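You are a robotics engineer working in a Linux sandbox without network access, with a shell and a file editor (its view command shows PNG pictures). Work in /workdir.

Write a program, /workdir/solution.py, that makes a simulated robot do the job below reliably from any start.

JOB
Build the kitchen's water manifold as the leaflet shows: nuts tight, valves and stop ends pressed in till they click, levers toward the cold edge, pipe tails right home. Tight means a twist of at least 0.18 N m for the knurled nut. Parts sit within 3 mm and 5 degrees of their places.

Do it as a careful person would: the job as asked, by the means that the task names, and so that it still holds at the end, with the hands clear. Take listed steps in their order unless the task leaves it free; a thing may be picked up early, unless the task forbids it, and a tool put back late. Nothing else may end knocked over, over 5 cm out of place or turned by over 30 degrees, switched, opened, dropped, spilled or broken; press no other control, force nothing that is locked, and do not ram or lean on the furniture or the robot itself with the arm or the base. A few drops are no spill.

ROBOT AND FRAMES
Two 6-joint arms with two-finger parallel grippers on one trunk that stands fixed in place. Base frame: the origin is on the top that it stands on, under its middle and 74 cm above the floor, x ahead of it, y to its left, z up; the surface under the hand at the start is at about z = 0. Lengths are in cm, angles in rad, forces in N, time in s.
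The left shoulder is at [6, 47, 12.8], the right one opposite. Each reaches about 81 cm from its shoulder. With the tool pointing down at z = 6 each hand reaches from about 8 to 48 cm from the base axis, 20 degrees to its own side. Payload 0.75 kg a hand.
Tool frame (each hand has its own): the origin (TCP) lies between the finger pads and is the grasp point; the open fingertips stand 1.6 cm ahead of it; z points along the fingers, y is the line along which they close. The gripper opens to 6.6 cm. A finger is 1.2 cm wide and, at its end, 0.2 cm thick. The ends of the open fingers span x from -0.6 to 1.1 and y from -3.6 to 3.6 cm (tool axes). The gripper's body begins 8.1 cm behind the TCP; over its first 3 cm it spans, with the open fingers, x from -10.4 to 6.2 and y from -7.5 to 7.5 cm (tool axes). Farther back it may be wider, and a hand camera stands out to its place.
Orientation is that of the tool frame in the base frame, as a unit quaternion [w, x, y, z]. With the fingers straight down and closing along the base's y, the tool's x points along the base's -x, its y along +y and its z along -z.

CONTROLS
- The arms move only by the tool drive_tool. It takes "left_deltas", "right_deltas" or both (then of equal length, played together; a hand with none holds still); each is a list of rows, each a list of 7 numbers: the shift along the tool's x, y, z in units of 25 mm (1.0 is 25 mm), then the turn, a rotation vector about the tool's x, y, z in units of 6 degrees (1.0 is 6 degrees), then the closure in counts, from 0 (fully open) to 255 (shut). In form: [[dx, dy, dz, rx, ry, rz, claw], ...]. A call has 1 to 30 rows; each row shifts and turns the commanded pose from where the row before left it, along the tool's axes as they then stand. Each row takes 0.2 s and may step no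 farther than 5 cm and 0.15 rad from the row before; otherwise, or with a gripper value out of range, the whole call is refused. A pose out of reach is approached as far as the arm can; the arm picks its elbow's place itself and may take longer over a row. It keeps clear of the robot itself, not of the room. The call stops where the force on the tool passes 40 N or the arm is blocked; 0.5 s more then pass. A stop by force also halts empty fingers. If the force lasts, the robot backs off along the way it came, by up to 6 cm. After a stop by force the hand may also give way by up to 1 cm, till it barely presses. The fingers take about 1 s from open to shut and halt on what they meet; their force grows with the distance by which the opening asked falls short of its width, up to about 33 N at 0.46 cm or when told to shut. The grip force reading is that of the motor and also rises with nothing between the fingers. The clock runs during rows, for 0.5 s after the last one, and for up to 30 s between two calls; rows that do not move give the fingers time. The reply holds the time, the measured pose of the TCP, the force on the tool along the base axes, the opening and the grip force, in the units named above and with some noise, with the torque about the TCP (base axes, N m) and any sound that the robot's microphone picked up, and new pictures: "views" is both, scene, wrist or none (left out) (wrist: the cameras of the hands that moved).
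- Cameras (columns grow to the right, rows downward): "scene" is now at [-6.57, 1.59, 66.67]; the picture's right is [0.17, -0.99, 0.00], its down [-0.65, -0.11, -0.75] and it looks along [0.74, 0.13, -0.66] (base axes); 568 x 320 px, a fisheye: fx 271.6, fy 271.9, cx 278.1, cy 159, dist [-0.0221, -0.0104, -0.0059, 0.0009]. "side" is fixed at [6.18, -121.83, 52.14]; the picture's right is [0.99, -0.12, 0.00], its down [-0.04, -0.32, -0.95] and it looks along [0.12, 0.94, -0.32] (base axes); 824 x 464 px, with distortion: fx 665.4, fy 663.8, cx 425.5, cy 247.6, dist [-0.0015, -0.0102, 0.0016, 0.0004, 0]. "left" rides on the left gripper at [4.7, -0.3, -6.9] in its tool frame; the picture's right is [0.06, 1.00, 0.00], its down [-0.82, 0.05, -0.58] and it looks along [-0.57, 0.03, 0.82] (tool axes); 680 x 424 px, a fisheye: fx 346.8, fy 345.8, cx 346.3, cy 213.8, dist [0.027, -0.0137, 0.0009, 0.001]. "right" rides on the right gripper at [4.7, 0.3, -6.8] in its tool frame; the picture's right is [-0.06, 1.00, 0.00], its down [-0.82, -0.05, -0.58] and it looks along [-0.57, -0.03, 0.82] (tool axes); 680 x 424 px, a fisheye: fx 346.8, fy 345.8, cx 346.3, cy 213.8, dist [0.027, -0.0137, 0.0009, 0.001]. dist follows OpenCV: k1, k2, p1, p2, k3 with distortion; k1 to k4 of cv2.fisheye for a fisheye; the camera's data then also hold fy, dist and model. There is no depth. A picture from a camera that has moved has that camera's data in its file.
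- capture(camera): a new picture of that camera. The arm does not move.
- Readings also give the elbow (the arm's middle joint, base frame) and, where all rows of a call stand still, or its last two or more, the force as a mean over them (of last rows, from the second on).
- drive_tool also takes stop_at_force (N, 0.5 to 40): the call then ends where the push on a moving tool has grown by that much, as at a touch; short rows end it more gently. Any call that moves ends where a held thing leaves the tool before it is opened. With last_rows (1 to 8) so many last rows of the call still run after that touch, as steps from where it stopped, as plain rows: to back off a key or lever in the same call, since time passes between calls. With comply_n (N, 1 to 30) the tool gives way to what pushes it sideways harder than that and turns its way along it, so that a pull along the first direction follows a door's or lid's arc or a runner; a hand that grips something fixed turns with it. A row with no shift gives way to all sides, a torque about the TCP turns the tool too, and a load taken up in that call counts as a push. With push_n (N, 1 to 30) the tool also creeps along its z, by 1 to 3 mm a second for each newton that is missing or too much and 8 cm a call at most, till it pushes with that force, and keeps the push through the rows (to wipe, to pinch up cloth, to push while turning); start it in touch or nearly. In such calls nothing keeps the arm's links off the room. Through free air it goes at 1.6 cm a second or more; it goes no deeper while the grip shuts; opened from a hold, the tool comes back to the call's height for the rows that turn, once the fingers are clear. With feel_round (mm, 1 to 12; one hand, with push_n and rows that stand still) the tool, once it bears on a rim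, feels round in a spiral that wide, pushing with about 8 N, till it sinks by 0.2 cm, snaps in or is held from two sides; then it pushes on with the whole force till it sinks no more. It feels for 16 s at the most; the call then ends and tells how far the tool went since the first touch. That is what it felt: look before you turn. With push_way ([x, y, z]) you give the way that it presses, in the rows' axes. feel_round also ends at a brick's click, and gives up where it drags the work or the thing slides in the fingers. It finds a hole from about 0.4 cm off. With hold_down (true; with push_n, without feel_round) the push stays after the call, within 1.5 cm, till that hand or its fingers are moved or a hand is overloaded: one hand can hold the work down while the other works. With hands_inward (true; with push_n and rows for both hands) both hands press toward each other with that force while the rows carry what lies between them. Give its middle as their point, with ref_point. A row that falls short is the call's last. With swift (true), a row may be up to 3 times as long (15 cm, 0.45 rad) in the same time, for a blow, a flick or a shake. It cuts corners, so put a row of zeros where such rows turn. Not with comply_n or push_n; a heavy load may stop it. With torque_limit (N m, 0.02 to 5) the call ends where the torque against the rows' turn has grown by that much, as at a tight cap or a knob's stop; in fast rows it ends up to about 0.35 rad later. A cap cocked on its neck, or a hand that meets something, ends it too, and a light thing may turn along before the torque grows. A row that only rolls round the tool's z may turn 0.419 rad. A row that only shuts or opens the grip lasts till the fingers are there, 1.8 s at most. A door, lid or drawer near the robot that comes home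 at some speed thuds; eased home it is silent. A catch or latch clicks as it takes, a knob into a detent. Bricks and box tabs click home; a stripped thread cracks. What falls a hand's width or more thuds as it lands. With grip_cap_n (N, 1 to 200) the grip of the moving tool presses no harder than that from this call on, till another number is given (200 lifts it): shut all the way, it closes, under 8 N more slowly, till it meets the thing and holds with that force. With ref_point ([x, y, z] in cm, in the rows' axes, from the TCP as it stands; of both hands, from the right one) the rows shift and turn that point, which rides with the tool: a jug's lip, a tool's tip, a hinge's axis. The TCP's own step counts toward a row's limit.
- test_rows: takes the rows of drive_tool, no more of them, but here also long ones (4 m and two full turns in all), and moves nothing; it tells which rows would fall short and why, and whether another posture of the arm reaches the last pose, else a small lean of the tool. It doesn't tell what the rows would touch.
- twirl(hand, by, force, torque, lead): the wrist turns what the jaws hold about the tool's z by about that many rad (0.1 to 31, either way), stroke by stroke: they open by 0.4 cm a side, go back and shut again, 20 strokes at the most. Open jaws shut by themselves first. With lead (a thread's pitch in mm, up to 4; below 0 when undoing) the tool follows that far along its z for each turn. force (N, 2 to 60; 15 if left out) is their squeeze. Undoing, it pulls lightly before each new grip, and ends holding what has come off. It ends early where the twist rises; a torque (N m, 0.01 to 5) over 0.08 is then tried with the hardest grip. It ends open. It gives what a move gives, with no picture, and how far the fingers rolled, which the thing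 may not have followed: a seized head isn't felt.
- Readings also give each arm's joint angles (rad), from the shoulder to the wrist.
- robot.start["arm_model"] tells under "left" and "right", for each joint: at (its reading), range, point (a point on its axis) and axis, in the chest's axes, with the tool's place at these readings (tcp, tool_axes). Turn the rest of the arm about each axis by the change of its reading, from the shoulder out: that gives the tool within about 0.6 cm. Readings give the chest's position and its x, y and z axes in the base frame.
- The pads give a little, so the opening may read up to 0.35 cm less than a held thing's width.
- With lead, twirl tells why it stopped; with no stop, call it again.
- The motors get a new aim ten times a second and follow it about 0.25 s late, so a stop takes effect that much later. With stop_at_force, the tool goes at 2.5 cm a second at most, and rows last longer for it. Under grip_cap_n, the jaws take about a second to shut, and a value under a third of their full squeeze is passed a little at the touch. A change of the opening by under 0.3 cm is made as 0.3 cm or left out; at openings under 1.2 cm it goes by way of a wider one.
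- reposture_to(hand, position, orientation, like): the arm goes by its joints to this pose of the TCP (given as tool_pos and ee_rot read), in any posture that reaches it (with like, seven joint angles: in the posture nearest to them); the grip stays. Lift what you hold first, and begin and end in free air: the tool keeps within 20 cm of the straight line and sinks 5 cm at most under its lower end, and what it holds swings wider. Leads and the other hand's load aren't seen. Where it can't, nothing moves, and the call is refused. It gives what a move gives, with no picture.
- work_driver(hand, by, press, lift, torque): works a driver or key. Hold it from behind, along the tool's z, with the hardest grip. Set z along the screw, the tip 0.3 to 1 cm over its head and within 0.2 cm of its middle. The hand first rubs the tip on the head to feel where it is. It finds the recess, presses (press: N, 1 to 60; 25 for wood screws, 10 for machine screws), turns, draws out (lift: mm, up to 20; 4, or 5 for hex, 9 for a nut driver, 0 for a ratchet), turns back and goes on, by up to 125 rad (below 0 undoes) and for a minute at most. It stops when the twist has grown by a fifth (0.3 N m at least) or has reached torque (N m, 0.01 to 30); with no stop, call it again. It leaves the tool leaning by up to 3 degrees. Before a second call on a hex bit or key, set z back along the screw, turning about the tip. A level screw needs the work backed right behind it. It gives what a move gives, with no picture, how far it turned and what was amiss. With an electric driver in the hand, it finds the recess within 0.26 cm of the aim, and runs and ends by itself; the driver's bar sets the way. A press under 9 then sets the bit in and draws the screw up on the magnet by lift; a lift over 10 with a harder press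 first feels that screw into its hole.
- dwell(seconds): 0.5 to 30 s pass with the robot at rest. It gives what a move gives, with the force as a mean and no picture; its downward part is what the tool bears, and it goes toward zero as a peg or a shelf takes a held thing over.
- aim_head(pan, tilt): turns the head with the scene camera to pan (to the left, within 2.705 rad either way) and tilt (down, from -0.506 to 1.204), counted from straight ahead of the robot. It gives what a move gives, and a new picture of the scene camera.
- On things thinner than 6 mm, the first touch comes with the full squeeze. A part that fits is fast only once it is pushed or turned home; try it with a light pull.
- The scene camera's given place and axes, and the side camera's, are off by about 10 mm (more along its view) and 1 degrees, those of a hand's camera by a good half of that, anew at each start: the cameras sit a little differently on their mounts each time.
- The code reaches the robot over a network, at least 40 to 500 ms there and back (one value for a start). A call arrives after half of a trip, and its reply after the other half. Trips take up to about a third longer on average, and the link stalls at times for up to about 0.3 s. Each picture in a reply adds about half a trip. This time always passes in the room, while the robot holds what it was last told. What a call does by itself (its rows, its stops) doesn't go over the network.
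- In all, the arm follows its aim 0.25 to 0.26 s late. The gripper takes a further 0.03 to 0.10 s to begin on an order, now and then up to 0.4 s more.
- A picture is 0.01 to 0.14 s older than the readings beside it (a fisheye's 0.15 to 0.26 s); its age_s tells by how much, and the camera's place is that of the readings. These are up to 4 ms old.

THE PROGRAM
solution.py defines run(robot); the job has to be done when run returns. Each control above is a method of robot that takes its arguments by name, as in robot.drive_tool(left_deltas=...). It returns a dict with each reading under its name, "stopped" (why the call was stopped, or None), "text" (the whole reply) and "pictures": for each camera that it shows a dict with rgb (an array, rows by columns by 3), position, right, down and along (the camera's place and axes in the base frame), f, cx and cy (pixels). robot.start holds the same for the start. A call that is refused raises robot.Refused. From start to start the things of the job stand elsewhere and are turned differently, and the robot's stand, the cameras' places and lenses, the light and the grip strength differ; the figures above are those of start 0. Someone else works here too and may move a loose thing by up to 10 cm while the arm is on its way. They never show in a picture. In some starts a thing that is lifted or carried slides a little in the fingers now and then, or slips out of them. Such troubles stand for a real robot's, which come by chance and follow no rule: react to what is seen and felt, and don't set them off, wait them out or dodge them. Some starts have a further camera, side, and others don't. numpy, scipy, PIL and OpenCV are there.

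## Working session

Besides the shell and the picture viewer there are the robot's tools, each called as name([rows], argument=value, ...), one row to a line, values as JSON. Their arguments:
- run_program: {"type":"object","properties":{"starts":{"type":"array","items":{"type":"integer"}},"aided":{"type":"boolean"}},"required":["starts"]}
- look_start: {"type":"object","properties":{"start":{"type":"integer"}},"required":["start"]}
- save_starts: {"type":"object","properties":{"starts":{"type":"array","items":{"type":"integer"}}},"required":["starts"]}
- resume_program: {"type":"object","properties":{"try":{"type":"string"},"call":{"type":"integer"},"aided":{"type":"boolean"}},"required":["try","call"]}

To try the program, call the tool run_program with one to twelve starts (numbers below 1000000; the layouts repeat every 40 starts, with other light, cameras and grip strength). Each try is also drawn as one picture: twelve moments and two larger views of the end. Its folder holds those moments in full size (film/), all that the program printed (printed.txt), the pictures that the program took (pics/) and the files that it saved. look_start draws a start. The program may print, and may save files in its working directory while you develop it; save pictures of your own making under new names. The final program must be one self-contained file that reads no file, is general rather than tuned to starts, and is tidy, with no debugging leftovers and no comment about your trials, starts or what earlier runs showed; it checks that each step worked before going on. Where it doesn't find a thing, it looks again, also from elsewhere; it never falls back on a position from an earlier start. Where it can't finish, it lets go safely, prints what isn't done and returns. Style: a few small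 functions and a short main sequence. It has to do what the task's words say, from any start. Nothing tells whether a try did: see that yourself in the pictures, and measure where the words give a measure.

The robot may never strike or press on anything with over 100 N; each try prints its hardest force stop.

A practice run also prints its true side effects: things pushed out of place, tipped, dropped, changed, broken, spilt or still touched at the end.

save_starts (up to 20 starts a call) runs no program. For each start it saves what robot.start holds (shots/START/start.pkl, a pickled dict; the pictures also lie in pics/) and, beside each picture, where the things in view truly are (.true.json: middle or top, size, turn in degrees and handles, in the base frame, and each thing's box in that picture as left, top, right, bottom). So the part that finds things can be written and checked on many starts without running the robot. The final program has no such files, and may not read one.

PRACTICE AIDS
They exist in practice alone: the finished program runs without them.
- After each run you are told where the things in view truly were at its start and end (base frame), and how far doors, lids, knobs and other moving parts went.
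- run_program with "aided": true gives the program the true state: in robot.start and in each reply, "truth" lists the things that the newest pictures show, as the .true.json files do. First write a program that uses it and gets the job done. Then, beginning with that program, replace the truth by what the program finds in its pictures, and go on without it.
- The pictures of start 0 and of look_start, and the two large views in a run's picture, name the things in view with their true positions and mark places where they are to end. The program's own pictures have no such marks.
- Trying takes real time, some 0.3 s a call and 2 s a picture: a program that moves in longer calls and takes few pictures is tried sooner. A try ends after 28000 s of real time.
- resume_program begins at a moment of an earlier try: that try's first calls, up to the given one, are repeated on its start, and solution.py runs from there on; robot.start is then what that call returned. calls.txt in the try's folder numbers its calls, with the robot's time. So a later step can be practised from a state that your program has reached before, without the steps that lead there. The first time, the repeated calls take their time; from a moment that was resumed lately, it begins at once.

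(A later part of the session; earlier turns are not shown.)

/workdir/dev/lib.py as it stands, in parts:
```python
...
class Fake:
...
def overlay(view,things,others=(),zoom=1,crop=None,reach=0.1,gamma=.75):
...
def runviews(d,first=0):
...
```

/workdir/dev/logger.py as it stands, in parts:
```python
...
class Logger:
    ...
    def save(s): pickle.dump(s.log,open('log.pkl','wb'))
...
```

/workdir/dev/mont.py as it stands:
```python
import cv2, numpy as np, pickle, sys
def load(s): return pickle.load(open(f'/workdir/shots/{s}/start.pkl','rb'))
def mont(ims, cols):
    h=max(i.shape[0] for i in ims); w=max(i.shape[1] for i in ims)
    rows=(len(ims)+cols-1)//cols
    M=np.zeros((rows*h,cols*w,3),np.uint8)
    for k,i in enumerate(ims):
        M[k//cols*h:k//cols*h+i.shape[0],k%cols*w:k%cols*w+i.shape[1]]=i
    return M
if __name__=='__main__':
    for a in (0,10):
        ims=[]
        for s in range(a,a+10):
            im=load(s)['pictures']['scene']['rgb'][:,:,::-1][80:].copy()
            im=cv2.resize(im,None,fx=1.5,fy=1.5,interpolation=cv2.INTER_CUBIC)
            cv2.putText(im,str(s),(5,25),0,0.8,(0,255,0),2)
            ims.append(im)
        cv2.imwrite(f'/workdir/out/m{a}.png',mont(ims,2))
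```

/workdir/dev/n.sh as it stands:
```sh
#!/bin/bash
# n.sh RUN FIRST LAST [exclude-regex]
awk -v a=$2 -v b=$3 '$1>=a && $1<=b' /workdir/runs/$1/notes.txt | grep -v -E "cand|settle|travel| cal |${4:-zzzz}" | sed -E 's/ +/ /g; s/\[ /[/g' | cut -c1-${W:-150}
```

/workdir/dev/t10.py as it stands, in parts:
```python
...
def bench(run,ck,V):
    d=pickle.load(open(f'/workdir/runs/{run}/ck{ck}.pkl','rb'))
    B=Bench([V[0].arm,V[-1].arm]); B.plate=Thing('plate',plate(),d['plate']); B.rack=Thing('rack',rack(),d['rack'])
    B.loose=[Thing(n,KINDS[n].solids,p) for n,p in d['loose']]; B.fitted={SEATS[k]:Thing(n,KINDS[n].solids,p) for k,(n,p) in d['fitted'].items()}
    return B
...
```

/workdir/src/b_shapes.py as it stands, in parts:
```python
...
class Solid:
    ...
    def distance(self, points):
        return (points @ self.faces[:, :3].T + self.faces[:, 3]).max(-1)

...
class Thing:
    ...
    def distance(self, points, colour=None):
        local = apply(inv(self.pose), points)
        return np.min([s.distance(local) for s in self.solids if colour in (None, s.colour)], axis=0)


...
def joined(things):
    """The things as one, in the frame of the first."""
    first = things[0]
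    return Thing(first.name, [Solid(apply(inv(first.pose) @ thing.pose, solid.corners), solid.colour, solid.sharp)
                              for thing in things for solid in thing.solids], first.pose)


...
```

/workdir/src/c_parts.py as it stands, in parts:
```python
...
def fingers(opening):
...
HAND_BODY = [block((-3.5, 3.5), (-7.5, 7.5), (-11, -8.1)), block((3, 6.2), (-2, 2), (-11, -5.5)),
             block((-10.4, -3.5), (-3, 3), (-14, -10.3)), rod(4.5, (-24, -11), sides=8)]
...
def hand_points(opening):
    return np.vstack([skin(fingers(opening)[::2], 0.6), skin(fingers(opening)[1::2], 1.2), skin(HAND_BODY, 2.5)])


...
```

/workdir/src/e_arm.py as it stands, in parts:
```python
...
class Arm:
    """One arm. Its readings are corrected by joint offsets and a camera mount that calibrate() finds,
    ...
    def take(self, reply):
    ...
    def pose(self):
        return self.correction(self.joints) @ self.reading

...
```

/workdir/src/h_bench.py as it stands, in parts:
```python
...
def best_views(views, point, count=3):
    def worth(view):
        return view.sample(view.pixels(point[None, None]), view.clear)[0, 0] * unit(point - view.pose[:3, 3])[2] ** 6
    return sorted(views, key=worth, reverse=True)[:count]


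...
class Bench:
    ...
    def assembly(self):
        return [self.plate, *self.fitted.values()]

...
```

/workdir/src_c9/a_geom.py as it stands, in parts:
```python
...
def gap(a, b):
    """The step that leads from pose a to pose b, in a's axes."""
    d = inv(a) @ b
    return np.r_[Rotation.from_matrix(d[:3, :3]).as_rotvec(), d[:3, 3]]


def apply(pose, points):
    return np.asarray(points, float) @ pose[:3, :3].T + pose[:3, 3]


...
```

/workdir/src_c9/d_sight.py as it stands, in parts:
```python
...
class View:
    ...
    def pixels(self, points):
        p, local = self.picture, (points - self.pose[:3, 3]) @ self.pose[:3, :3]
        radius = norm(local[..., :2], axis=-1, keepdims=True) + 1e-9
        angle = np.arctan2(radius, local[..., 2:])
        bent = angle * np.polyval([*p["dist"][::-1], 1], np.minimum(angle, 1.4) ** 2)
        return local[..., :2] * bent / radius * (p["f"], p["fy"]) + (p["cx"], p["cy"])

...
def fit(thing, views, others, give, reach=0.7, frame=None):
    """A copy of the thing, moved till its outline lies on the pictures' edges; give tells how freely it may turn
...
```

```bash
cd /workdir/dev; python3 - <<'E'
from t10 import *
V,cal,log=runviews('030_start125',0); p=np.array([43,19.6,1.2]); ims=[]
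for c in (best_views([v for v in V if v.call<=58],p,1)+best_views([v for v in V if 440<v.call<=474],p,2)+[v for v in V if v.call in (477,521,563)]):
    v=c; c=v.pixels(p); s=v.picture['f']/norm(p-v.pose[:3,3]); w=int(11*s)
    im=cv2.getRectSubPix((255*(v.rgb[:,:,::-1]/255)**.7).astype(np.uint8),(w,w),(float(c[0]),float(c[1]))); im=cv2.resize(im,(360,360),interpolation=cv2.INTER_CUBIC)
    cv2.putText(im,str(v.call),(5,20),0,.6,(0,255,0),2); ims.append(im)
save(ims,3)
E
cd ..; W=130 dev/n.sh 030_start125 188 201; W=130 dev/n.sh 030_start125 700 790 | grep -v lower | tail -12
```

```text
188 locate plate 0.81 580 [-0.03 0.06 -0.02 0.03 -0.01 0.03] [0.03 -0.01]
188 RESULT clamp -10.8 0 0.88 63 [0.01 0.23 0.06 0.11 -0.01 -0.07]
188 checkpoint 3 t=430 cpu=69
188 plan clamp 0.07 left lean 0.38 [33.69 0.93 3.09] False
191 spot clamp 0.92 112 [-1.04 -0.01 -0.57 -0.07 -0.08 0.04]
196 gripped 1.98 [-0.11 0.07 -0.04 -0. 0.04 0.02] [-0.04 -0.17 -0.04 -0.01 -0. 0.11]
199 STOP stopped in row 10 (left hand): the held thing left the tool; the comma [38.77 18.46 8.61]
199 MISHAP the clamp slipped out of the fingers
199 checkpoint 3 t=454 cpu=70
720 plan nut 0.24 left lean 2.29 [33.68 0.93 4.46] False
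723 spot nut 0.37 49 [-0.28 -0.05 4.55 0.05 -0.09 0.01]
723 MISHAP the nut is not where it was
723 checkpoint 5 t=1939 cpu=395
760 SURVEY missing {'blue valve': 1}
760 checkpoint 5 t=2038 cpu=439
760 plan nut 0.5 left lean 4.28 [33.68 0.93 4.46] False
763 spot nut 0.43 49 [0.11 0.17 0.58 -0.07 0.42 0.01]
771 gripped 2.46 [-0.52 -0.47 -0.44 -0.02 0.15 -0.19] [-0.91 -0.61 -0.28 0.04 0.45 -0.18]
775 held 0.38 74 [0. 0.93 -0.02 -0.63 -0.03 0.31]
775 MISHAP the nut has slid in the fingers
775 checkpoint 5 t=2099 cpu=440
```

View /workdir/out/a.png

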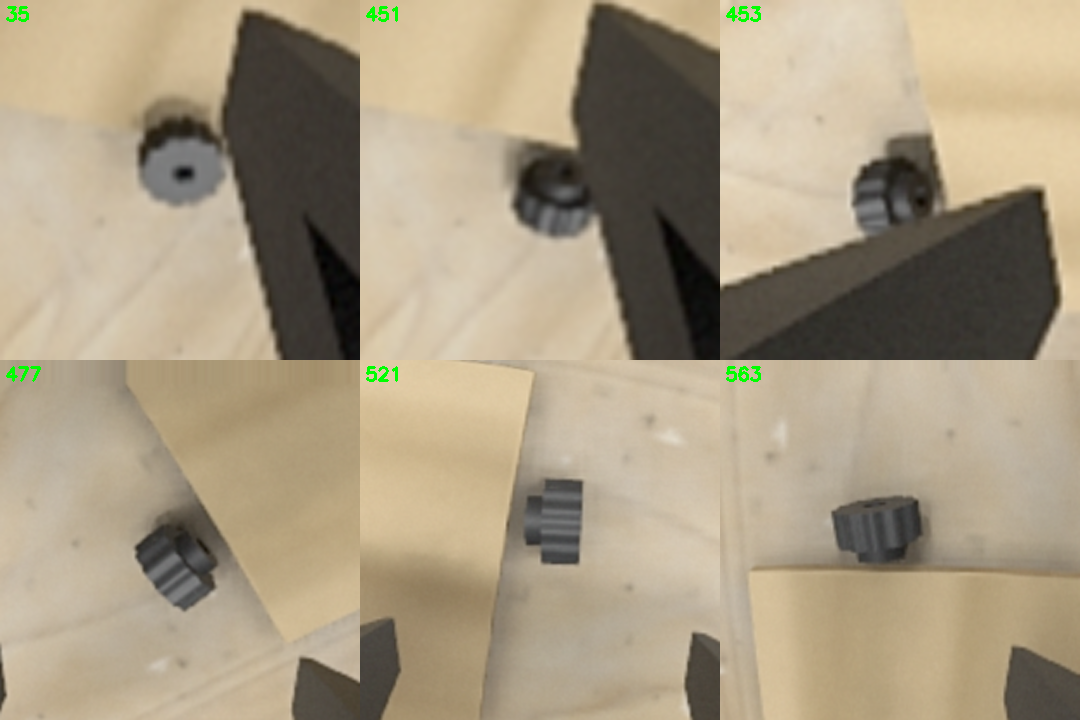

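```bash
cd /workdir; grep -E "RESULT.*valve|MISHAP|plan .*valve|SURVEY|spot .*valve|STOP|REFUSED|gripped|offered" runs/030_start128/notes.txt | sed -E 's/ +/ /g; s/\[ /[/g' | awk '$1>500' | cut -c1-118 | head -90
```

```text
537 STOP stopped in row 5 (left hand): the torque grew by the amount asked; the [26.39 -2.57 6.55]
555 STOP stopped in row 2 (left hand): the torque grew by the amount asked; the [26.33 -2.46 6.57]
563 plan red valve 3.01 right lean 0.0 [19.85 -11.7 1.2 ] False
569 spot red valve 0.8 109 [-0.57 -0.17 -0.08 -0.11 -0.02 0.17]
573 gripped 2.44 [0.33 -0.09 0.07 0.04 -0.03 0.08] [0.2 -0.17 0.06 0.03 -0.03 0.17]
579 MISHAP the rack is not where it was
583 plan red valve 2.67 right lean 0.53 [32.8 -33.21 1.34] False
643 MISHAP the red valve does not go in
647 plan red valve 9.0 right lean True True False
653 plan red valve 0.48 left lean 8.1 [30.13 15.37 4.17] False
658 spot red valve 0.11 120 [0.27 0.35 -5.92 -0.52 -0.08 0. ]
658 MISHAP the red valve is not where it was
695 SURVEY missing {'red valve': 1}
695 plan red valve 4.75 right lean 77.49 [22. 0. 22.] True
698 spot red valve 0.89 118 [-0.64 -1.29 -1.45 0.01 -0.02 0.01]
706 gripped 2.38 [0.18 -0.53 0.29 -0.09 -0.33 -0.04] [0.41 -0.45 0.27 -0.06 -0.35 0.11]
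709 plan red valve 3.35 right lean 53.07 [22. 0. 22.] True
715 offered 0.64 104 [-1.04 0.6 0.11 -0.36 0.02 0.47]
717 REFUSED it found no way there; nothing moved
718 REFUSED it found no way there; nothing moved
723 gripped 2.35 [-0.17 0.04 0.2 0.19 0. -0.2 ] [-0.6 0.31 0.27 0.16 0.11 -0.08]
728 plan red valve 0.6 left lean 0.3 [30.13 15.37 4.17] False
756 RESULT red valve -7.2 4.0 0.9 101 [0.44 0.63 -0.1 -0.03 0.05 0.14]
760 RESULT red valve -7.2 4.0 0.73 135 [-0.33 0.53 -6.87 -0. -0. 0.03]
760 plan red valve 0.59 left lean 7.76 [30.15 15.38 4.29] False
763 spot red valve 0.74 64 [0.38 0.04 -0.01 0.02 0.05 0.04]
768 gripped 2.46 [-0. -0.18 0.1 0.02 -0.04 0.08] [-0.01 -0.18 0.33 0. 0.01 0.14]
774 RESULT red valve -7.2 4.0 0.71 68 [-0.24 0.24 0.04 -0.02 -0.05 0.29]
777 RESULT red valve -7.2 4.0 0.77 133 [-0.7 0.01 1.21 0.03 -0.03 0.1 ]
777 plan blue valve 1.43 left lean 16.6 [22.16 15.26 4.18] False
780 spot blue valve 0.74 121 [-1.21 0.27 1.29 -0.18 0.02 0. ]
788 gripped 2.49 [-0.06 0.21 -0.18 0.11 0.21 0.35] [-0.22 0.15 -0.16 0.1 0.18 0.41]
812 RESULT blue valve -7.2 -4.0 0.77 126 [1.01 -2.11 -1.14 0.04 -0.09 0.37]
815 RESULT blue valve -7.2 -4.0 0.71 131 [1.73 -3.02 -1.31 0.14 0.01 0.33]
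815 plan red valve 2.27 right lean 24.32 [30.23 10.54 4.24] False
820 spot red valve 0.92 126 [-0.28 -0.47 -1.89 -0.09 0.02 0.01]
824 gripped 2.46 [-0.26 -0. -0.18 -0.04 0.01 0.05] [-0.1 0.05 0.14 0.03 -0.06 0.16]
849 RESULT red valve -2.4 4.0 0.75 109 [1.03 0.87 0.35 0.12 -0.11 0.59]
866 STOP stopped in row 2 (right hand): the force on the tool passed its limit [30.32 9.79 12.58]
871 RESULT red valve -2.4 4.0 0.77 106 [-0.4 1.6 -2.87 0.1 0.06 0.45]
888 RESULT red valve -2.4 4.0 0.81 108 [0.77 0.64 -2.96 0.07 -0.08 0.36]
888 MISHAP the red valve is not home
925 SURVEY missing {'red valve': 1}
925 plan red valve 0.08 left lean 0.71 [30.31 10.61 4.21] False
928 spot red valve 0.85 82 [0.27 0.54 0.01 -0.13 0.07 0.01]
939 gripped 2.49 [0.3 -0.47 -0.05 -0.02 0.04 -0.02] [-0.02 -0.33 -0.16 -0.01 0.06 0.09]
952 RESULT red valve -2.4 4.0 0.84 95 [-0.09 0.22 0. -0.04 -0.03 0.01]
955 RESULT red valve -2.4 4.0 0.76 133 [-0.13 -0.47 1.2 0.02 -0.04 0.04]
955 plan blue valve 1.11 right lean 16.2 [22.2 10.47 4.23] False
960 spot blue valve 0.76 120 [0.3 -0.28 -0.09 -0.06 0.02 0.03]
971 gripped 2.49 [-0.11 -0.3 0.14 0.1 0.07 0.07] [-0.16 -0.19 0.14 0.13 0.07 0.11]
1002 RESULT blue valve -2.4 -4.0 0.75 110 [1.17 1.24 1.59 0.11 -0.1 0.7 ]
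1022 STOP stopped in row 2 (right hand): the force on the tool passed its limit [22.08 10.2 12.58]
1027 RESULT blue valve -2.4 -4.0 0.67 108 [-0.11 -0.2 1.03 0.12 -0.13 0.32]
1048 STOP stopped in row 2 (right hand): the force on the tool passed its limit [22.98 9.98 12.46]
1048 MISHAP the right arm met something
1086 SURVEY missing {}
1086 plan blue valve 0.08 left lean 0.84 [22.27 10.4 4.21] False
1089 spot blue valve 0.8 98 [-0.1 -0.16 0.02 -0.07 0.07 0.02]
1093 gripped 2.49 [0.39 0.07 0.01 0.07 -0.01 0. ] [0.21 0.26 -0.03 0.1 -0.03 0.1 ]
1104 RESULT blue valve -2.4 -4.0 0.7 103 [-0.28 0.14 0.05 0.01 -0.05 0.05]
1107 RESULT blue valve -2.4 -4.0 0.64 135 [0.56 0.66 -2.02 -0.01 -0.04 0.18]
1107 plan blue valve 6.07 right lean 26.35 [22. 0. 22.] True
1112 spot blue valve 0.83 122 [-0.15 -0.69 -0.35 -0.09 -0.04 0.08]
1116 gripped 2.32 [-0.1 0.49 -0.02 0.03 0.05 0.11] [-0.14 0.49 0.08 0.09 0.08 0.19]
1123 STOP stopped in row 4 (right hand): the force on the tool passed its limit [19.56 8.84 31.53]
1123 MISHAP the left arm met something
1131 plan blue valve 3.67 right lean 26.09 [22. 0. 22.] True
1138 offered 0.65 105 [0.25 0.03 0.21 -0.07 0.45 0.23]
1140 STOP stopped in row 3 (left hand): the force on the tool passed its limit a [22.76 7.27 30.23]
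1140 MISHAP the left arm met something
1149 plan blue valve 4.16 right lean 75.78 [22. 0. 22.] True
1155 offered 0.67 105 [-1.08 -0.67 -0.21 0.01 -0.25 0.06]
1157 REFUSED it found no way there; nothing moved
1158 REFUSED it found no way there; nothing moved
1159 REFUSED it found no way there; nothing moved
1160 REFUSED it found no way there; nothing moved
1161 REFUSED it found no way there; nothing moved
1162 REFUSED it found no way there; nothing moved
1163 REFUSED it found no way there; nothing moved
1172 gripped 2.38 [-2.36 -0.64 0.94 -0.27 0.04 -0.89] [-2.26 -0.6 0.91 -0.29 0.01 -0.67]
1177 plan blue valve 0.51 left lean 0.35 [22.3 5.62 4.19] False
1200 RESULT blue valve 2.4 -4.0 0.78 101 [0.48 -0.56 -4.18 -0.04 0.03 0.04]
1204 RESULT blue valve 2.4 -4.0 0.67 132 [-0.1 -0.43 -5.53 -0.06 -0.06 0.17]
1204 plan blue valve 0.36 left lean 0.27 [22.27 5.57 4.22] False
1207 spot blue valve 0.76 98 [-0.12 0.5 -0. 0.04 0.04 -0.05]
1215 gripped 2.49 [0.3 -0.37 0.09 -0.04 0.09 -0.02] [0.41 -0.42 0.1 -0.05 0.03 0.03]
1221 RESULT blue valve 2.4 -4.0 0.85 100 [0.24 0.12 0.91 -0.01 0.04 -0.01]
1224 RESULT blue valve 2.4 -4.0 0.64 138 [0.28 0.42 0.93 -0.06 -0.06 0.18]
1224 MISHAP no red valve is to be had
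```

```bash
cd /workdir; W=125 dev/n.sh 030_start128 563 660 "lever|held [0-9]" | awk '!/lower/ || ++k<14' | head -44; grep -E "^(69[0-9]) .*cand red" runs/030_start128/notes.txt | cut -c1-90; grep -E "^(1[23][0-9][0-9]) .*cand red" runs/030_start128/notes.txt | cut -c1-90 | head -4
```

```text
563 locate plate 0.79 651 [-0.01 -0.04 -0.17 0.04 0.01 0.08] [0.04 0.01]
563 RESULT nut 10.8 0 0.79 51 [-0.06 -0.01 0.04 0.02 -0.01 0.09]
563 checkpoint 6 t=1213 cpu=108
563 plan red valve 3.01 right lean 0.0 [19.85 -11.7 1.2 ] False
569 spot red valve 0.8 109 [-0.57 -0.17 -0.08 -0.11 -0.02 0.17]
573 gripped 2.44 [0.33 -0.09 0.07 0.04 -0.03 0.08] [0.2 -0.17 0.06 0.03 -0.03 0.17]
577 locate rack 0.83 25 [-0.01 -0.01 0.31 -0.11 -0.05 -0.02] [-0. 0.]
577 mouth 0.83 25 [-0.01 0. -0. ]
579 locate rack 0.17 1 [0. 0. 0. -0. 0.01 0. ] [-0. 0.]
579 MISHAP the rack is not where it was
579 checkpoint 6 t=1254 cpu=114
583 plan red valve 2.67 right lean 0.53 [32.8 -33.21 1.34] False
585 locate rack 0.58 69 [0.02 0.01 -0.25 0. 0.05 -0.07] [0.01 0.01]
585 mouth 0.03 25 [0.16 -0.03 0. ]
587 locate rack 0.62 29 [-0.01 -0. 0.13 -0.04 0.08 -0. ] [-0. 0.]
587 mouth 0.09 6 [0.03 0.04 0. ]
592 lower 0.0 [-0.14 -0.1 -0.05 0.05 -0.02 1.44] [1.4 0.5 4.4] 
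593 lower 0.0 [-0.13 -0.08 -0.11 0.01 -0.05 0.94] [1. -0.2 10.6] 
594 lower 0.0 [0.4 -0.33 -0.1 0.15 0.2 0.91] [1.1 1. 24. ] 
597 locate rack 0.62 34 [0.01 0.01 -0.11 -0. -0.1 0.02] [-0. -0.]
597 mouth 0.0 9 [0. 0. -0.]
602 lower 0.0 [0.13 0.03 -0.11 0.11 0.07 1.6 ] [0.6 0.4 4.2] 
603 lower 0.0 [0.06 0.13 -0.06 0.08 0.01 1.11] [0.5 0.5 5.5] 
604 lower 0.0 [0.44 -0.14 -0.16 0.14 0.16 1.02] [-1.6 -0.9 16.5] 
607 locate rack 0.65 32 [-0. 0.01 -0.01 0.02 -0.03 0.01] [0. -0.]
607 mouth 0.0 8 [0. 0. -0.]
609 lower 0.0 [0.09 -0.04 -0.07 0.08 0.06 1.49] [0.1 1.1 4.8] 
610 lower 0.0 [0.19 -0.09 0.12 0.08 0. 1.09] [0.2 1.7 10.1] 
611 lower 0.0 [0.79 -0.24 -0.12 0.16 0.23 1.07] [-1.7 0. 19.8] 
614 locate rack 0.57 42 [0. 0.03 -0.48 0. -0. -0.01] [0. -0.]
614 mouth 0.06 11 [-0. -0. -0.]
625 lower 0.0 [0.05 0.18 -0.07 0.03 0.04 1.42] [1. 0.5 4.7] 
626 lower 0.0 [0.26 0.07 -0.14 0.04 0.09 1.09] [0.3 0.5 16.8] 
627 lower 8.0 [0.48 0.19 -0.12 0.07 0.14 1.09] [-2.4 -0.5 9.6] 
630 locate rack 0.56 47 [-0. 0.02 -0.22 -0.03 -0.04 -0.07] [-0.01 -0.01]
630 mouth 0.06 12 [-0.03 0.05 0. ]
632 lower 0.0 [0.24 0.24 -0.09 0.03 0.05 1.28] [1.2 0.2 3.8] 
637 locate rack 0.61 44 [0.01 0.06 0.08 0.03 0.05 0.05] [0.01 0. ]
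637 mouth 0.06 11 [-0. -0.01 -0. ]
643 MISHAP the red valve does not go in
643 checkpoint 6 t=1345 cpu=128
647 plan red valve 9.0 right lean True True False
653 plan red valve 0.48 left lean 8.1 [30.13 15.37 4.17] False
658 spot red valve 0.11 120 [0.27 0.35 -5.92 -0.52 -0.08 0. ]
695    cand red valve 1.0 161 [ 19.34 -17.21   4.2 ] 1.0
695    cand red valve 0.73 156 [14.63 -3.13  1.07] 0.0
1261    cand red valve 0.6 45 [33.06  2.58  1.28] 0.03
1261    cand red valve 0.56 45 [32.92 10.38  1.2 ] -0.01
1261    cand red valve 0.54 45 [33.14  2.62  1.1 ] -0.01
```

```bash
cd /workdir/dev; cat t6.py; grep -E "^(57[0-9]|58[0-9]|59[0-9]|64[0-9]|65[0-9]) " ../runs/030_start128/notes.txt | grep -E "held|spot" | cut -c1-20 | tr '\n' ' '
```

```text
from lib import *
V,cal,log=runviews(sys.argv[1],0); calls=[int(a) for a in sys.argv[3:]]; f=float(sys.argv[2])
V=[v for v in V if v.call in calls]
ims=[cv2.resize(v.rgb[:,:,::-1].astype(np.uint8),None,fx=f,fy=f,interpolation=cv2.INTER_AREA) for v in V]
for v,im in zip(V,ims): cv2.putText(im,str(v.call),(5,20),0,.6,(0,255,0),2)
save(ims,3 if f<.8 else 2)
577   held 0.71 204  579   held 0.72 205  585   held 0.7 208 [ 587   held 0.77 208  597   held 0.75 211  658   spot red valve 
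```

```bash
cd /workdir/dev; python3 t6.py 030_start128 0.6 569 577 579 585 587 658
```

```text
(no output)
```

View /workdir/out/a.png

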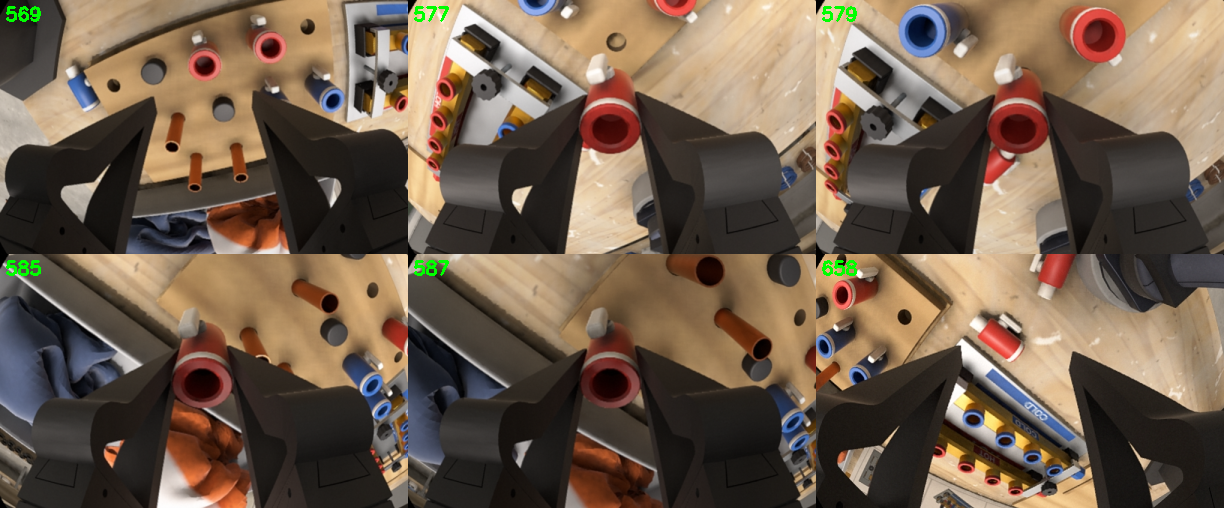

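```bash
cd /workdir/dev; cat > t39.py <<'E'
from lib import *
# t39.py RUN a b : both hands
run=sys.argv[1]; log=pickle.load(open(f'/workdir/runs/{run}/log.pkl','rb')); cal=pickle.load(open(f'/workdir/runs/{run}/cal.pkl','rb'))
A=[Arm(Fake(log[0][2]),s) for s in ('left','right')]
for a in A: a.offsets,a.mount=cal[a.side]
for c in range(int(sys.argv[2]),int(sys.argv[3])+1):
    n,kw,r=log[c]
    for a in A: a.take(r)
    L,R=A; g=Thing('h',fingers(R.opening)+HAND_BODY,R.pose); P=apply(L.pose,hand_points(round(L.opening,1))); d=g.distance(P)
    who=kw.get('hand') or [k[:-7] for k in kw if 'deltas' in k][0]
    print(c,n[:4],who[0],len(kw.get(who+'_deltas',[])),'L',L.pose[:3,3].round(1),'R',R.pose[:3,3].round(1),'d %.1f'%d.min(),apply(inv(L.pose),P[d.argmin()]).round(0),apply(inv(R.pose),P[d.argmin()]).round(0),'F %.0f %.0f'%(norm(L.force),norm(R.force)),'q3 %.2f %.2f'%(L.joints[2],R.joints[2]))
E
python3 t39.py 030_start128 1119 1123; python3 t39.py 030_start128 1137 1140;  python3 t39.py 030_start128 1155 1172 | awk 'NR%3==1'; python3 t39.py 028_start84 805 808
```

```text
1119 driv r 24 L [34.2 52.1 27. ] R [21.6  4.2 27.1] d 27.6 [-2. -7. -6.] [-38. -18.  11.] F 2 13 q3 1.68 0.98
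1120 driv l 2 L [34.2 52.1 27. ] R [21.6  4.2 27.1] d 28.2 [-2. -7. -6.] [-39. -18.  11.] F 1 11 q3 1.68 0.98
1121 repo l 0 L [34.2 52.1 27. ] R [21.6  4.2 27.1] d 28.2 [-2. -7. -6.] [-39. -18.  11.] F 5 12 q3 1.68 0.98
1122 driv l 22 L [18.1 11.4 34.2] R [21.6  4.3 27.1] d 1.1 [ 1. -5. -4.] [-12.   3.  -9.] F 8 4 q3 1.78 0.98
1123 driv l 4 L [19.6  8.8 31.5] R [22.   4.1 27. ] d 0.3 [-1. -7. -6.] [-10.   2. -10.] F 1 7 q3 1.81 0.98
1137 driv l 3 L [21.4 12.9 33.1] R [22.   4.1 26.7] d 2.5 [-2.  5. -3.] [-13.   2.  -8.] F 8 11 q3 1.85 0.99
1138 driv l 4 L [21.8  8.6 29.5] R [22.4  3.9 26.7] d 1.1 [-3.  8. -8.] [-11.   4. -10.] F 13 10 q3 1.88 0.99
1139 driv l 2 L [21.9  8.5 29.5] R [22.5  3.9 26.7] d 1.0 [-4.  8. -8.] [-11.   4. -10.] F 13 8 q3 1.88 0.99
1140 driv l 3 L [22.8  7.3 30.2] R [23.4  3.2 27.5] d 1.0 [-4.  8. -8.] [-11.   4. -10.] F 3 4 q3 1.86 0.99
1155 driv l 6 L [27.3  5.  30.7] R [25.4  2.1 26.9] d 0.7 [ 4.  8. -8.] [-11.  -4. -10.] F 17 9 q3 0.97 1.22
1158 driv l 1 L [25.1  3.2 28.1] R [25.6  2.  26.9] d 0.3 [ 1.  3. -1.] [-2. -1. -2.] F 16 7 q3 1.11 1.22
1161 driv l 1 L [25.   3.1 27.8] R [25.5  2.  27. ] d 0.0 [ 1.  3. -1.] [-1. -2. -2.] F 17 7 q3 1.11 1.22
1164 driv l 1 L [25.1  3.2 27.9] R [25.5  1.9 27. ] d -0.0 [ 1.  3. -1.] [-1. -2. -2.] F 16 7 q3 1.11 1.22
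1167 repo l 0 L [25.2  3.3 27.9] R [25.6  1.9 27. ] d -0.0 [ 1.  3. -0.] [-1. -1. -2.] F 16 6 q3 1.11 1.22
1170 driv l 6 L [24.7  2.6 27.3] R [25.6  1.8 26.7] d -0.0 [ 1.  3. -1.] [-1. -2. -2.] F 15 7 q3 1.15 1.22
805 driv l 2 L [24.6 12.5 33.7] R [21.8  4.1 26.8] d 1.8 [ 2.  5. -4.] [-12.  -5.  -9.] F 9 8 q3 1.63 1.00
806 driv l 4 L [23.3  8.3 29.6] R [21.8  4.1 26.8] d 0.0 [ 1.  8. -8.] [-10.  -3. -10.] F 6 9 q3 1.71 1.00
807 driv l 2 L [23.3  8.3 29.5] R [21.8  4.1 26.7] d 0.0 [ 1.  7. -8.] [-10.  -3. -10.] F 9 11 q3 1.71 1.00
808 driv l 4 L [24.   7.7 29.3] R [22.7  3.6 26.6] d 0.0 [ 1.  7. -8.] [-10.  -3. -10.] F 7 1 q3 1.73 1.00
```

```bash
cd /workdir; cat dev/t36.py | head -30; (cd dev; python3 t36.py 030 2>&1 | tail -12 | cut -c1-200); for s in 140 149 131; do n=$(grep "MISHAP the stop end does not go in" runs/030_start$s/notes.txt | cut -d' ' -f1); echo == $s $n; W=105 dev/n.sh 030_start$s $((n-75)) $n "lever|locate" | head -15; done
```

```text
from lib import *
import re
def P(r,side):
    w,x,y,z=r[side+'_ee_rot']; return shift(*r[side+'_tool_pos'])@turn(*Rotation.from_quat([x,y,z,w]).as_rotvec())
rows=[]
for d in sorted(glob.glob('/workdir/runs/%s*'%sys.argv[1])):
    L=pickle.load(open(d+'/log.pkl','rb')); cur=None; sinks=[]
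    def flush():
        if cur and sinks and ('valve' in cur[1] or cur[1] in('pipe','stop end')): rows.append((d[-3:].strip('t'),cur,[s for s in sinks]))
    prev=''
    for l in open(d+'/notes.txt'):
        m=re.match(r'(\d+) plan (.*?) ([\d.]+) (left|right) lean (\S+) (.*) (True|False)',l)
        if m:
            flush(); sinks=[]; z=m[6].strip('[] ').split(); cur=(int(m[1]),m[2],m[4],m[5],'rack' if z[-1]!='True' and float(z[-1])<2 else 'seat')
        elif ' lower ' in l:
            v=np.array(re.search(r'\[(.*?)\]',l)[1].split(),float); n=int(l.split()[0])
            if ' lower ' not in prev: sinks.append([])
            sinks[-1].append((n,v))
        elif 'RESULT' in l or 'MISHAP' in l: flush(); cur=None
        prev=l
    flush()
for kind in ('valve','stop end','pipe'):
  for where in ('seat','rack'):
    R=[r for r in rows if kind in r[1][1] and r[1][4]==where]
    if R: print(kind,where,len(R),'tries',np.bincount([len(r[2]) for r in R]))
for r in rows:
    if len(r[2])>2: print(r[0],r[1],' | '.join('%.2f,%.2f>%.2f,%.2f,%.2f'%(*s[0][1][3:5],*s[-1][1][3:]) for s in r[2]))
pipe rack 2 tries [0 2]
127 (1435, 'pipe', 'left', '41.25', 'seat') 0.11,-0.14>0.24,-0.36,1.97 | 0.06,-0.06>0.23,-0.39,1.90 | 0.09,-0.02>0.34,-0.21,1.87 | 0.05,-0.03>0.28,-0.17,-0.14
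128 (583, 'red valve', 'right', '0.53', 'rack') 0.05,-0.02>0.15,0.20,0.91 | 0.11,0.07>0.14,0.16,1.02 | 0.08,0.06>0.16,0.23,1.07 | 0.03,0.04>0.07,0.14,1.09 | 0.03,0.05>0.13,0.32,1.17 | -0.01,-0.01>0.13
131 (1093, 'stop end', 'right', '7.35', 'seat') 0.02,0.16>0.03,0.09,1.50 | -0.00,-0.01>-0.01,0.02,1.35 | 0.12,-0.08>0.21,0.02,1.55 | 0.02,0.06>0.05,0.09,1.34 | 0.10,-0.00>0.07,0.00,1.47 | 0.09,-0.07>0
133 (951, 'pipe', 'left', '23.18', 'seat') 0.11,-0.02>0.29,-0.18,2.27 | 0.05,-0.13>0.18,-0.29,2.37 | 0.03,0.08>0.22,0.03,2.37 | -0.10,-0.08>-0.01,-0.24,2.38 | 0.10,0.10>0.23,0.04,2.33 | -0.06,-0.06>0.
133 (1037, 'pipe', 'left', '27.2', 'seat') 0.11,-0.12>0.20,-0.25,2.33 | 0.13,-0.01>0.35,-0.12,2.34 | 0.19,0.04>0.29,-0.04,2.33 | 0.08,-0.04>0.09,-0.20,2.33 | 0.13,0.05>0.30,-0.04,2.36 | 0.00,-0.02>0.1
133 (1112, 'pipe', 'left', '33.19', 'seat') 0.08,0.01>0.14,0.05,2.31 | 0.03,0.03>0.08,-0.06,2.33 | -0.03,0.15>-0.10,0.12,0.43
134 (445, 'red valve', 'left', '15.63', 'seat') -0.02,-0.07>-0.02,0.02,1.04 | -0.00,-0.09>0.02,-0.01,1.08 | 0.05,-0.05>0.03,-0.01,1.24 | -0.02,-0.07>0.12,0.01,0.43
137 (797, 'blue valve', 'right', '0.95', 'seat') 0.01,0.01>-0.03,0.06,1.17 | -0.10,-0.03>-0.02,0.07,1.16 | 0.03,0.02>0.06,-0.08,0.48
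140 (779, 'stop end', 'right', '6.68', 'seat') -0.13,0.06>-0.07,0.10,1.60 | -0.04,0.05>-0.04,0.07,1.56 | 0.05,0.13>0.02,0.17,1.41 | -0.07,-0.01>-0.07,0.00,1.55 | 0.01,0.14>0.01,0.15,1.54 | 0.02,0.02>-
149 (838, 'stop end', 'right', '1.3', 'seat') 0.10,-0.00>0.14,-0.02,1.34 | 0.10,0.07>0.03,0.09,1.60 | 0.14,-0.12>0.12,-0.12,1.72 | 0.15,0.08>0.14,0.07,1.64 | 0.15,-0.02>0.10,-0.05,1.72 | 0.08,0.03>0.0
149 (913, 'stop end', 'right', '1.03', 'seat') 0.08,0.03>0.04,0.02,1.23 | 0.08,-0.00>0.07,0.01,1.63 | 0.14,-0.03>0.14,-0.03,1.73 | 0.11,0.09>-0.01,-0.05,0.43
== 140 848
773 held 0.78 64 [-0.04 0.08 0.01 0.01 -0.04 -0.11]
775 held 0.69 63 [-0.17 -22.77 -0.13 0.28 -0.03 -0.43]
775 MISHAP the stop end has slid in the fingers
775 checkpoint 12 t=1627 cpu=174
779 plan stop end 0.58 right lean 6.68 [36.89 -2.42 4.12] False
781 held 0.73 62 [0.07 0.85 -0.02 -0.03 0.01 0.13]
783 held 0.68 64 [0.07 1.07 0.06 -0.01 0.02 0.03]
785 lower 0.0 [0.4 0.44 -0.17 -0.13 0.06 2.01] [9.1 10.8 2.5] 
786 lower 0.0 [0.41 0.55 -0.21 -0.12 0.1 1.82] [6.4 10.1 3.5] 
787 lower 0.0 [0.29 0.46 -0.01 -0.1 0.01 1.63] [0.6 0.7 -0.4] 
788 lower 0.0 [0.42 0.57 -0.03 -0.11 0.06 1.6 ] [7.2 9.4 10.4] 
789 lower 8.0 [0.42 0.57 -0.03 -0.12 0.07 1.61] [-2.1 -3.1 6.1] 
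790 lower 12.0 [0.42 0.57 -0.03 -0.09 0.09 1.61] [-1.4 -1.6 10.3] 
791 lower 16.0 [0.19 0.57 -0.25 -0.07 0.1 1.6 ] [3.4 4.2 14. ] 
794 held 0.76 62 [0.11 0.39 -0.1 -0.01 -0.02 -0.01]
== 149 909
834 poke 25.0 [-0.03 -0.04 0.35] [5.9 7.9 24.6] True held
838 RESULT stop end 7.2 4.0 0.88 37 [0.66 -0.21 0. -0.07 -0.03 0.15]
838 checkpoint 13 t=1692 cpu=202
838 plan stop end 0.15 right lean 1.3 [30.85 -9.54 4.04] False
841 spot stop end 0.89 39 [-0.32 0.26 -0.02 -0.03 -0.02 0.03]
845 gripped 2.23 [0.01 0.32 0.09 0.09 -0.07 0.07] [-0.04 0.07 -0.02 0.04 -0.08 0.07]
848 held 0.67 47 [-0.02 -0.15 -0.12 -0.02 0.03 -0.04]
850 held 0.76 46 [-0.06 -0.29 -0.03 0.03 0.03 -0.01]
855 lower 0.0 [0.04 -0.35 -0.21 0.1 -0. 1.78] [2. 4.8 4.8] 
856 lower 0.0 [-0.02 -0.57 -0.23 0.12 -0.01 1.43] [1.1 3.2 4.6] 
857 lower 0.0 [-0.01 -0.57 -0.23 0.14 -0.02 1.34] [0.8 3.8 13.9] 
860 held 0.71 47 [-0.09 -0.22 -0.02 0.07 0.03 -0.09]
862 lower 0.0 [-0.2 -0.5 0.25 0.1 0.07 1.77] [2.5 2.1 4.3] 
863 lower 0.0 [-0.17 -0.39 0.25 0.1 0.05 1.67] [4. 5.1 15.1] 
864 lower 8.0 [-0.2 -0.5 0.25 0.1 0.05 1.67] [-1.9 -2.9 10.2] 
== 131 1190
1115 lower 0.0 [0.25 -0.22 0.12 0.02 0.16 1.78] [4.3 6.5 0.9] 
1116 lower 0.0 [0.41 -0.26 -0.06 0.05 0.11 1.52] [9.4 13.6 10. ] 
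1117 lower 0.0 [0.45 -0.37 -0.07 0.03 0.09 1.5 ] [7.9 9.7 13. ] 
1120 held 0.8 54 [-0.11 0.06 0.05 -0.04 -0. -0.02]
1131 lower 0.0 [0.11 -0.09 0.1 -0. -0.01 1.38] [2.8 5.6 8. ] 
1132 lower 0.0 [0.26 -0.15 0.09 -0.01 0.02 1.35] [4.3 7.5 17.5] 
1135 held 0.77 52 [-0.04 -0.14 0.06 -0.02 0.01 0. ]
1140 lower 0.0 [0.02 -0. -0.35 0.12 -0.08 1.55] [4.9 4.7 11. ] 
1141 lower 0.0 [0.37 -0.23 -0.36 0.21 0.02 1.55] [5.9 7.2 15.3] 
1144 held 0.79 53 [-0.02 0.24 0.03 0.03 -0.02 -0. ]
1158 lower 0.0 [0.22 -0.39 -0.33 0.02 0.06 1.53] [9.2 11. 2.6] 
1159 lower 0.0 [0.35 -0.49 0.07 0.03 0.12 1.41] [4.7 5.9 4.4] 
1160 lower 0.0 [0.39 -0.59 0.06 0.05 0.11 1.37] [-0.8 -3.3 4.2] 
1161 lower 0.0 [0.39 -0.59 0.06 0.05 0.09 1.34] [5.1 6.3 12.3] 
1164 held 0.82 52 [-0.11 0.28 0.04 -0.04 0.02 -0.01]
```

```bash
cd /workdir; W=125 dev/n.sh 030_start149 846 945 "lever|held [0-9]|lower" | head -24; cd dev; cat > t40.py <<'E'
from t10 import *
# t40.py RUN ck zoom calls : assembly overlay around the tool tip
run,ck,z=sys.argv[1],int(sys.argv[2]),float(sys.argv[3]); V,cal,log=runviews(run,0); B=bench(run,ck,V); ims=[]
for c in map(int,sys.argv[4:]):
    v=[v for v in V if v.call==c][0]
    W=joined(B.assembly()); s=fit(W,[v],[],(0.003,0.003,0.03,0.5,0.5,0.1)); print(c,s.support,s.seen,gap(W.pose,s.pose)/U)
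    im=overlay(v,[s],[],zoom=z); p=v.pixels(apply(v.tool,(0.3,0,3.8)))*z
    ims.append(cv2.getRectSubPix(im,(420,420),(float(p[0]),float(p[1]))))
save(ims,3)
E
python3 t40.py 030_start149 838 2.5 848 850 860
```

```text
848 locate plate 0.7 664 [0.32 -0.24 0.17 0.02 -0. 0.06] [0.02 -0. ]
850 locate plate 0.57 664 [-0.14 -0.13 -0.13 0.05 -0.01 0.05] [0.05 -0.01]
860 locate plate 0.54 664 [0.35 0.17 0.2 -0.05 0.1 -0.11] [-0.04 0.09]
869 locate plate 0.56 650 [0.12 0.1 0.09 -0.04 0.03 -0.04] [-0.04 0.03]
881 locate plate 0.57 648 [0.04 0. -0.03 0. 0.02 0.01] [0. 0.02]
891 locate plate 0.54 655 [-0.03 -0.05 0. 0.06 0.01 -0.05] [0.06 0.01]
904 locate plate 0.57 644 [-0.02 0.07 0.06 -0.04 -0.04 0.06] [-0.03 -0.03]
909 MISHAP the stop end does not go in
909 checkpoint 13 t=1786 cpu=214
913 plan stop end 0.03 right lean 1.03 [30.96 -9.55 3.99] False
915 locate plate 0.68 687 [-0.13 -0.23 -0.24 0.03 -0.06 0.04] [0.02 -0.06]
917 locate plate 0.6 646 [-0.19 -0.12 -0.1 0.03 -0.05 0.08] [0.02 -0.05]
931 locate plate 0.57 655 [0.25 0.27 0.34 -0.03 0.09 -0.14] [-0.03 0.08]
944 locate plate 0.53 643 [0.05 0.02 -0.01 -0. 0. -0.04] [-0. 0.]
848 0.6519337016574586 719 [ 0.32 -0.25  0.17  0.02 -0.    0.06]
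850 0.5063113604488079 708 [ 0.05  0.23 -0.16  0.01 -0.02 -0.04]
860 0.512022630834512 702 [ 0.06  0.23 -0.12 -0.   -0.01 -0.03]
```

View /workdir/out/a.png

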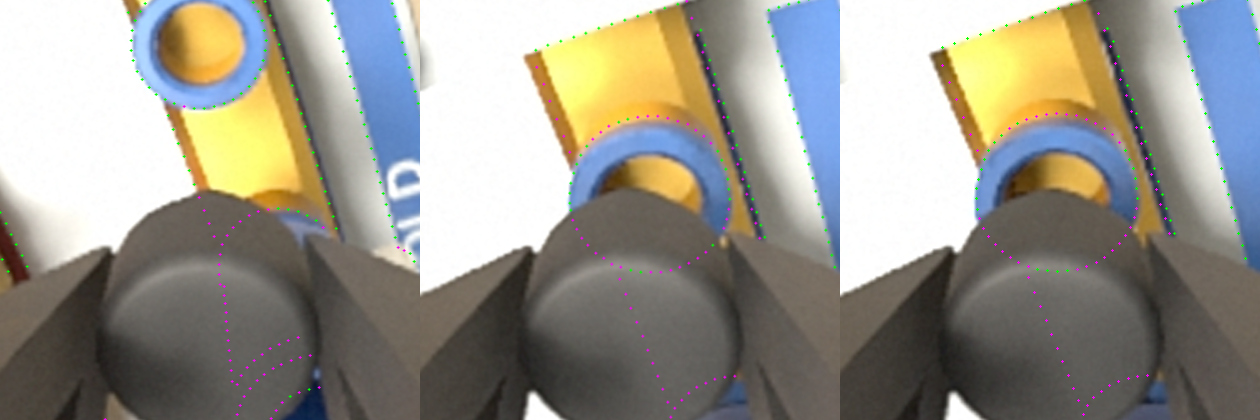

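```bash
cd /workdir/dev; sed -e '/^for kind in/,$d' t36.py > t41.py; cat >> t41.py <<'E'
for kind in ('valve','stop end','pipe'):
    R=[r for r in rows if kind in r[1][1] and r[1][4]=='seat' and r[1][3]!='True']
    for lo,hi in (0,4),(4,12),(12,20),(20,28),(28,50):
        n=[len(r[2]) for r in R if lo<=float(r[1][3])<hi]
        if n: print(kind,lo,hi,np.bincount(n)[1:])
E
python3 t41.py 0[23][08]_ | paste - - - ; cd ..; grep -h -B1 "has slid" runs/030_start*/notes.txt | grep held | sed -E 's/ +/ /g' | cut -c1-70; grep -h "has slid" runs/030_start*/notes.txt | cut -d' ' -f4-5 | tr '\n' ','
```

```text
valve 0 4 [69  2  1  1]	valve 4 12 [34]	valve 12 20 [32  0  0  1]
valve 20 28 [10  0  0  1]	valve 28 50 [3 1]	stop end 0 4 [17  1  0  1  0  1]
stop end 4 12 [6 2 0 0 0 2]	stop end 12 20 [5]	stop end 20 28 [4 1]
pipe 0 4 [36  4  0  0  1]	pipe 4 12 [16  2  1]	pipe 12 20 [22  2]
pipe 20 28 [16  2  0  0  0  3]	pipe 28 50 [4 2 1 1]	
775 held 0.38 74 [ 0. 0.93 -0.02 -0.63 -0.03 0.31]
1431 held 0.77 127 [-0.08 5.57 0.25 -0.07 -0.01 0.02]
112 held 0.92 207 [ 0.21 2.97 0.5 0.15 -0.01 1.07]
775 held 0.69 63 [ -0.17 -22.77 -0.13 0.28 -0.03 -0.43]
882 held 0.82 67 [ 0.1 26.88 -0.12 -0.17 -0.01 0.35]
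70 held 0.87 233 [-0.23 8.52 0.17 -0.12 -0.03 0.05]
nut has,blue valve,pipe has,blue valve,cold manifold,blue valve,red valve,blue valve,blue valve,stop end,stop end,cold manifold,
```

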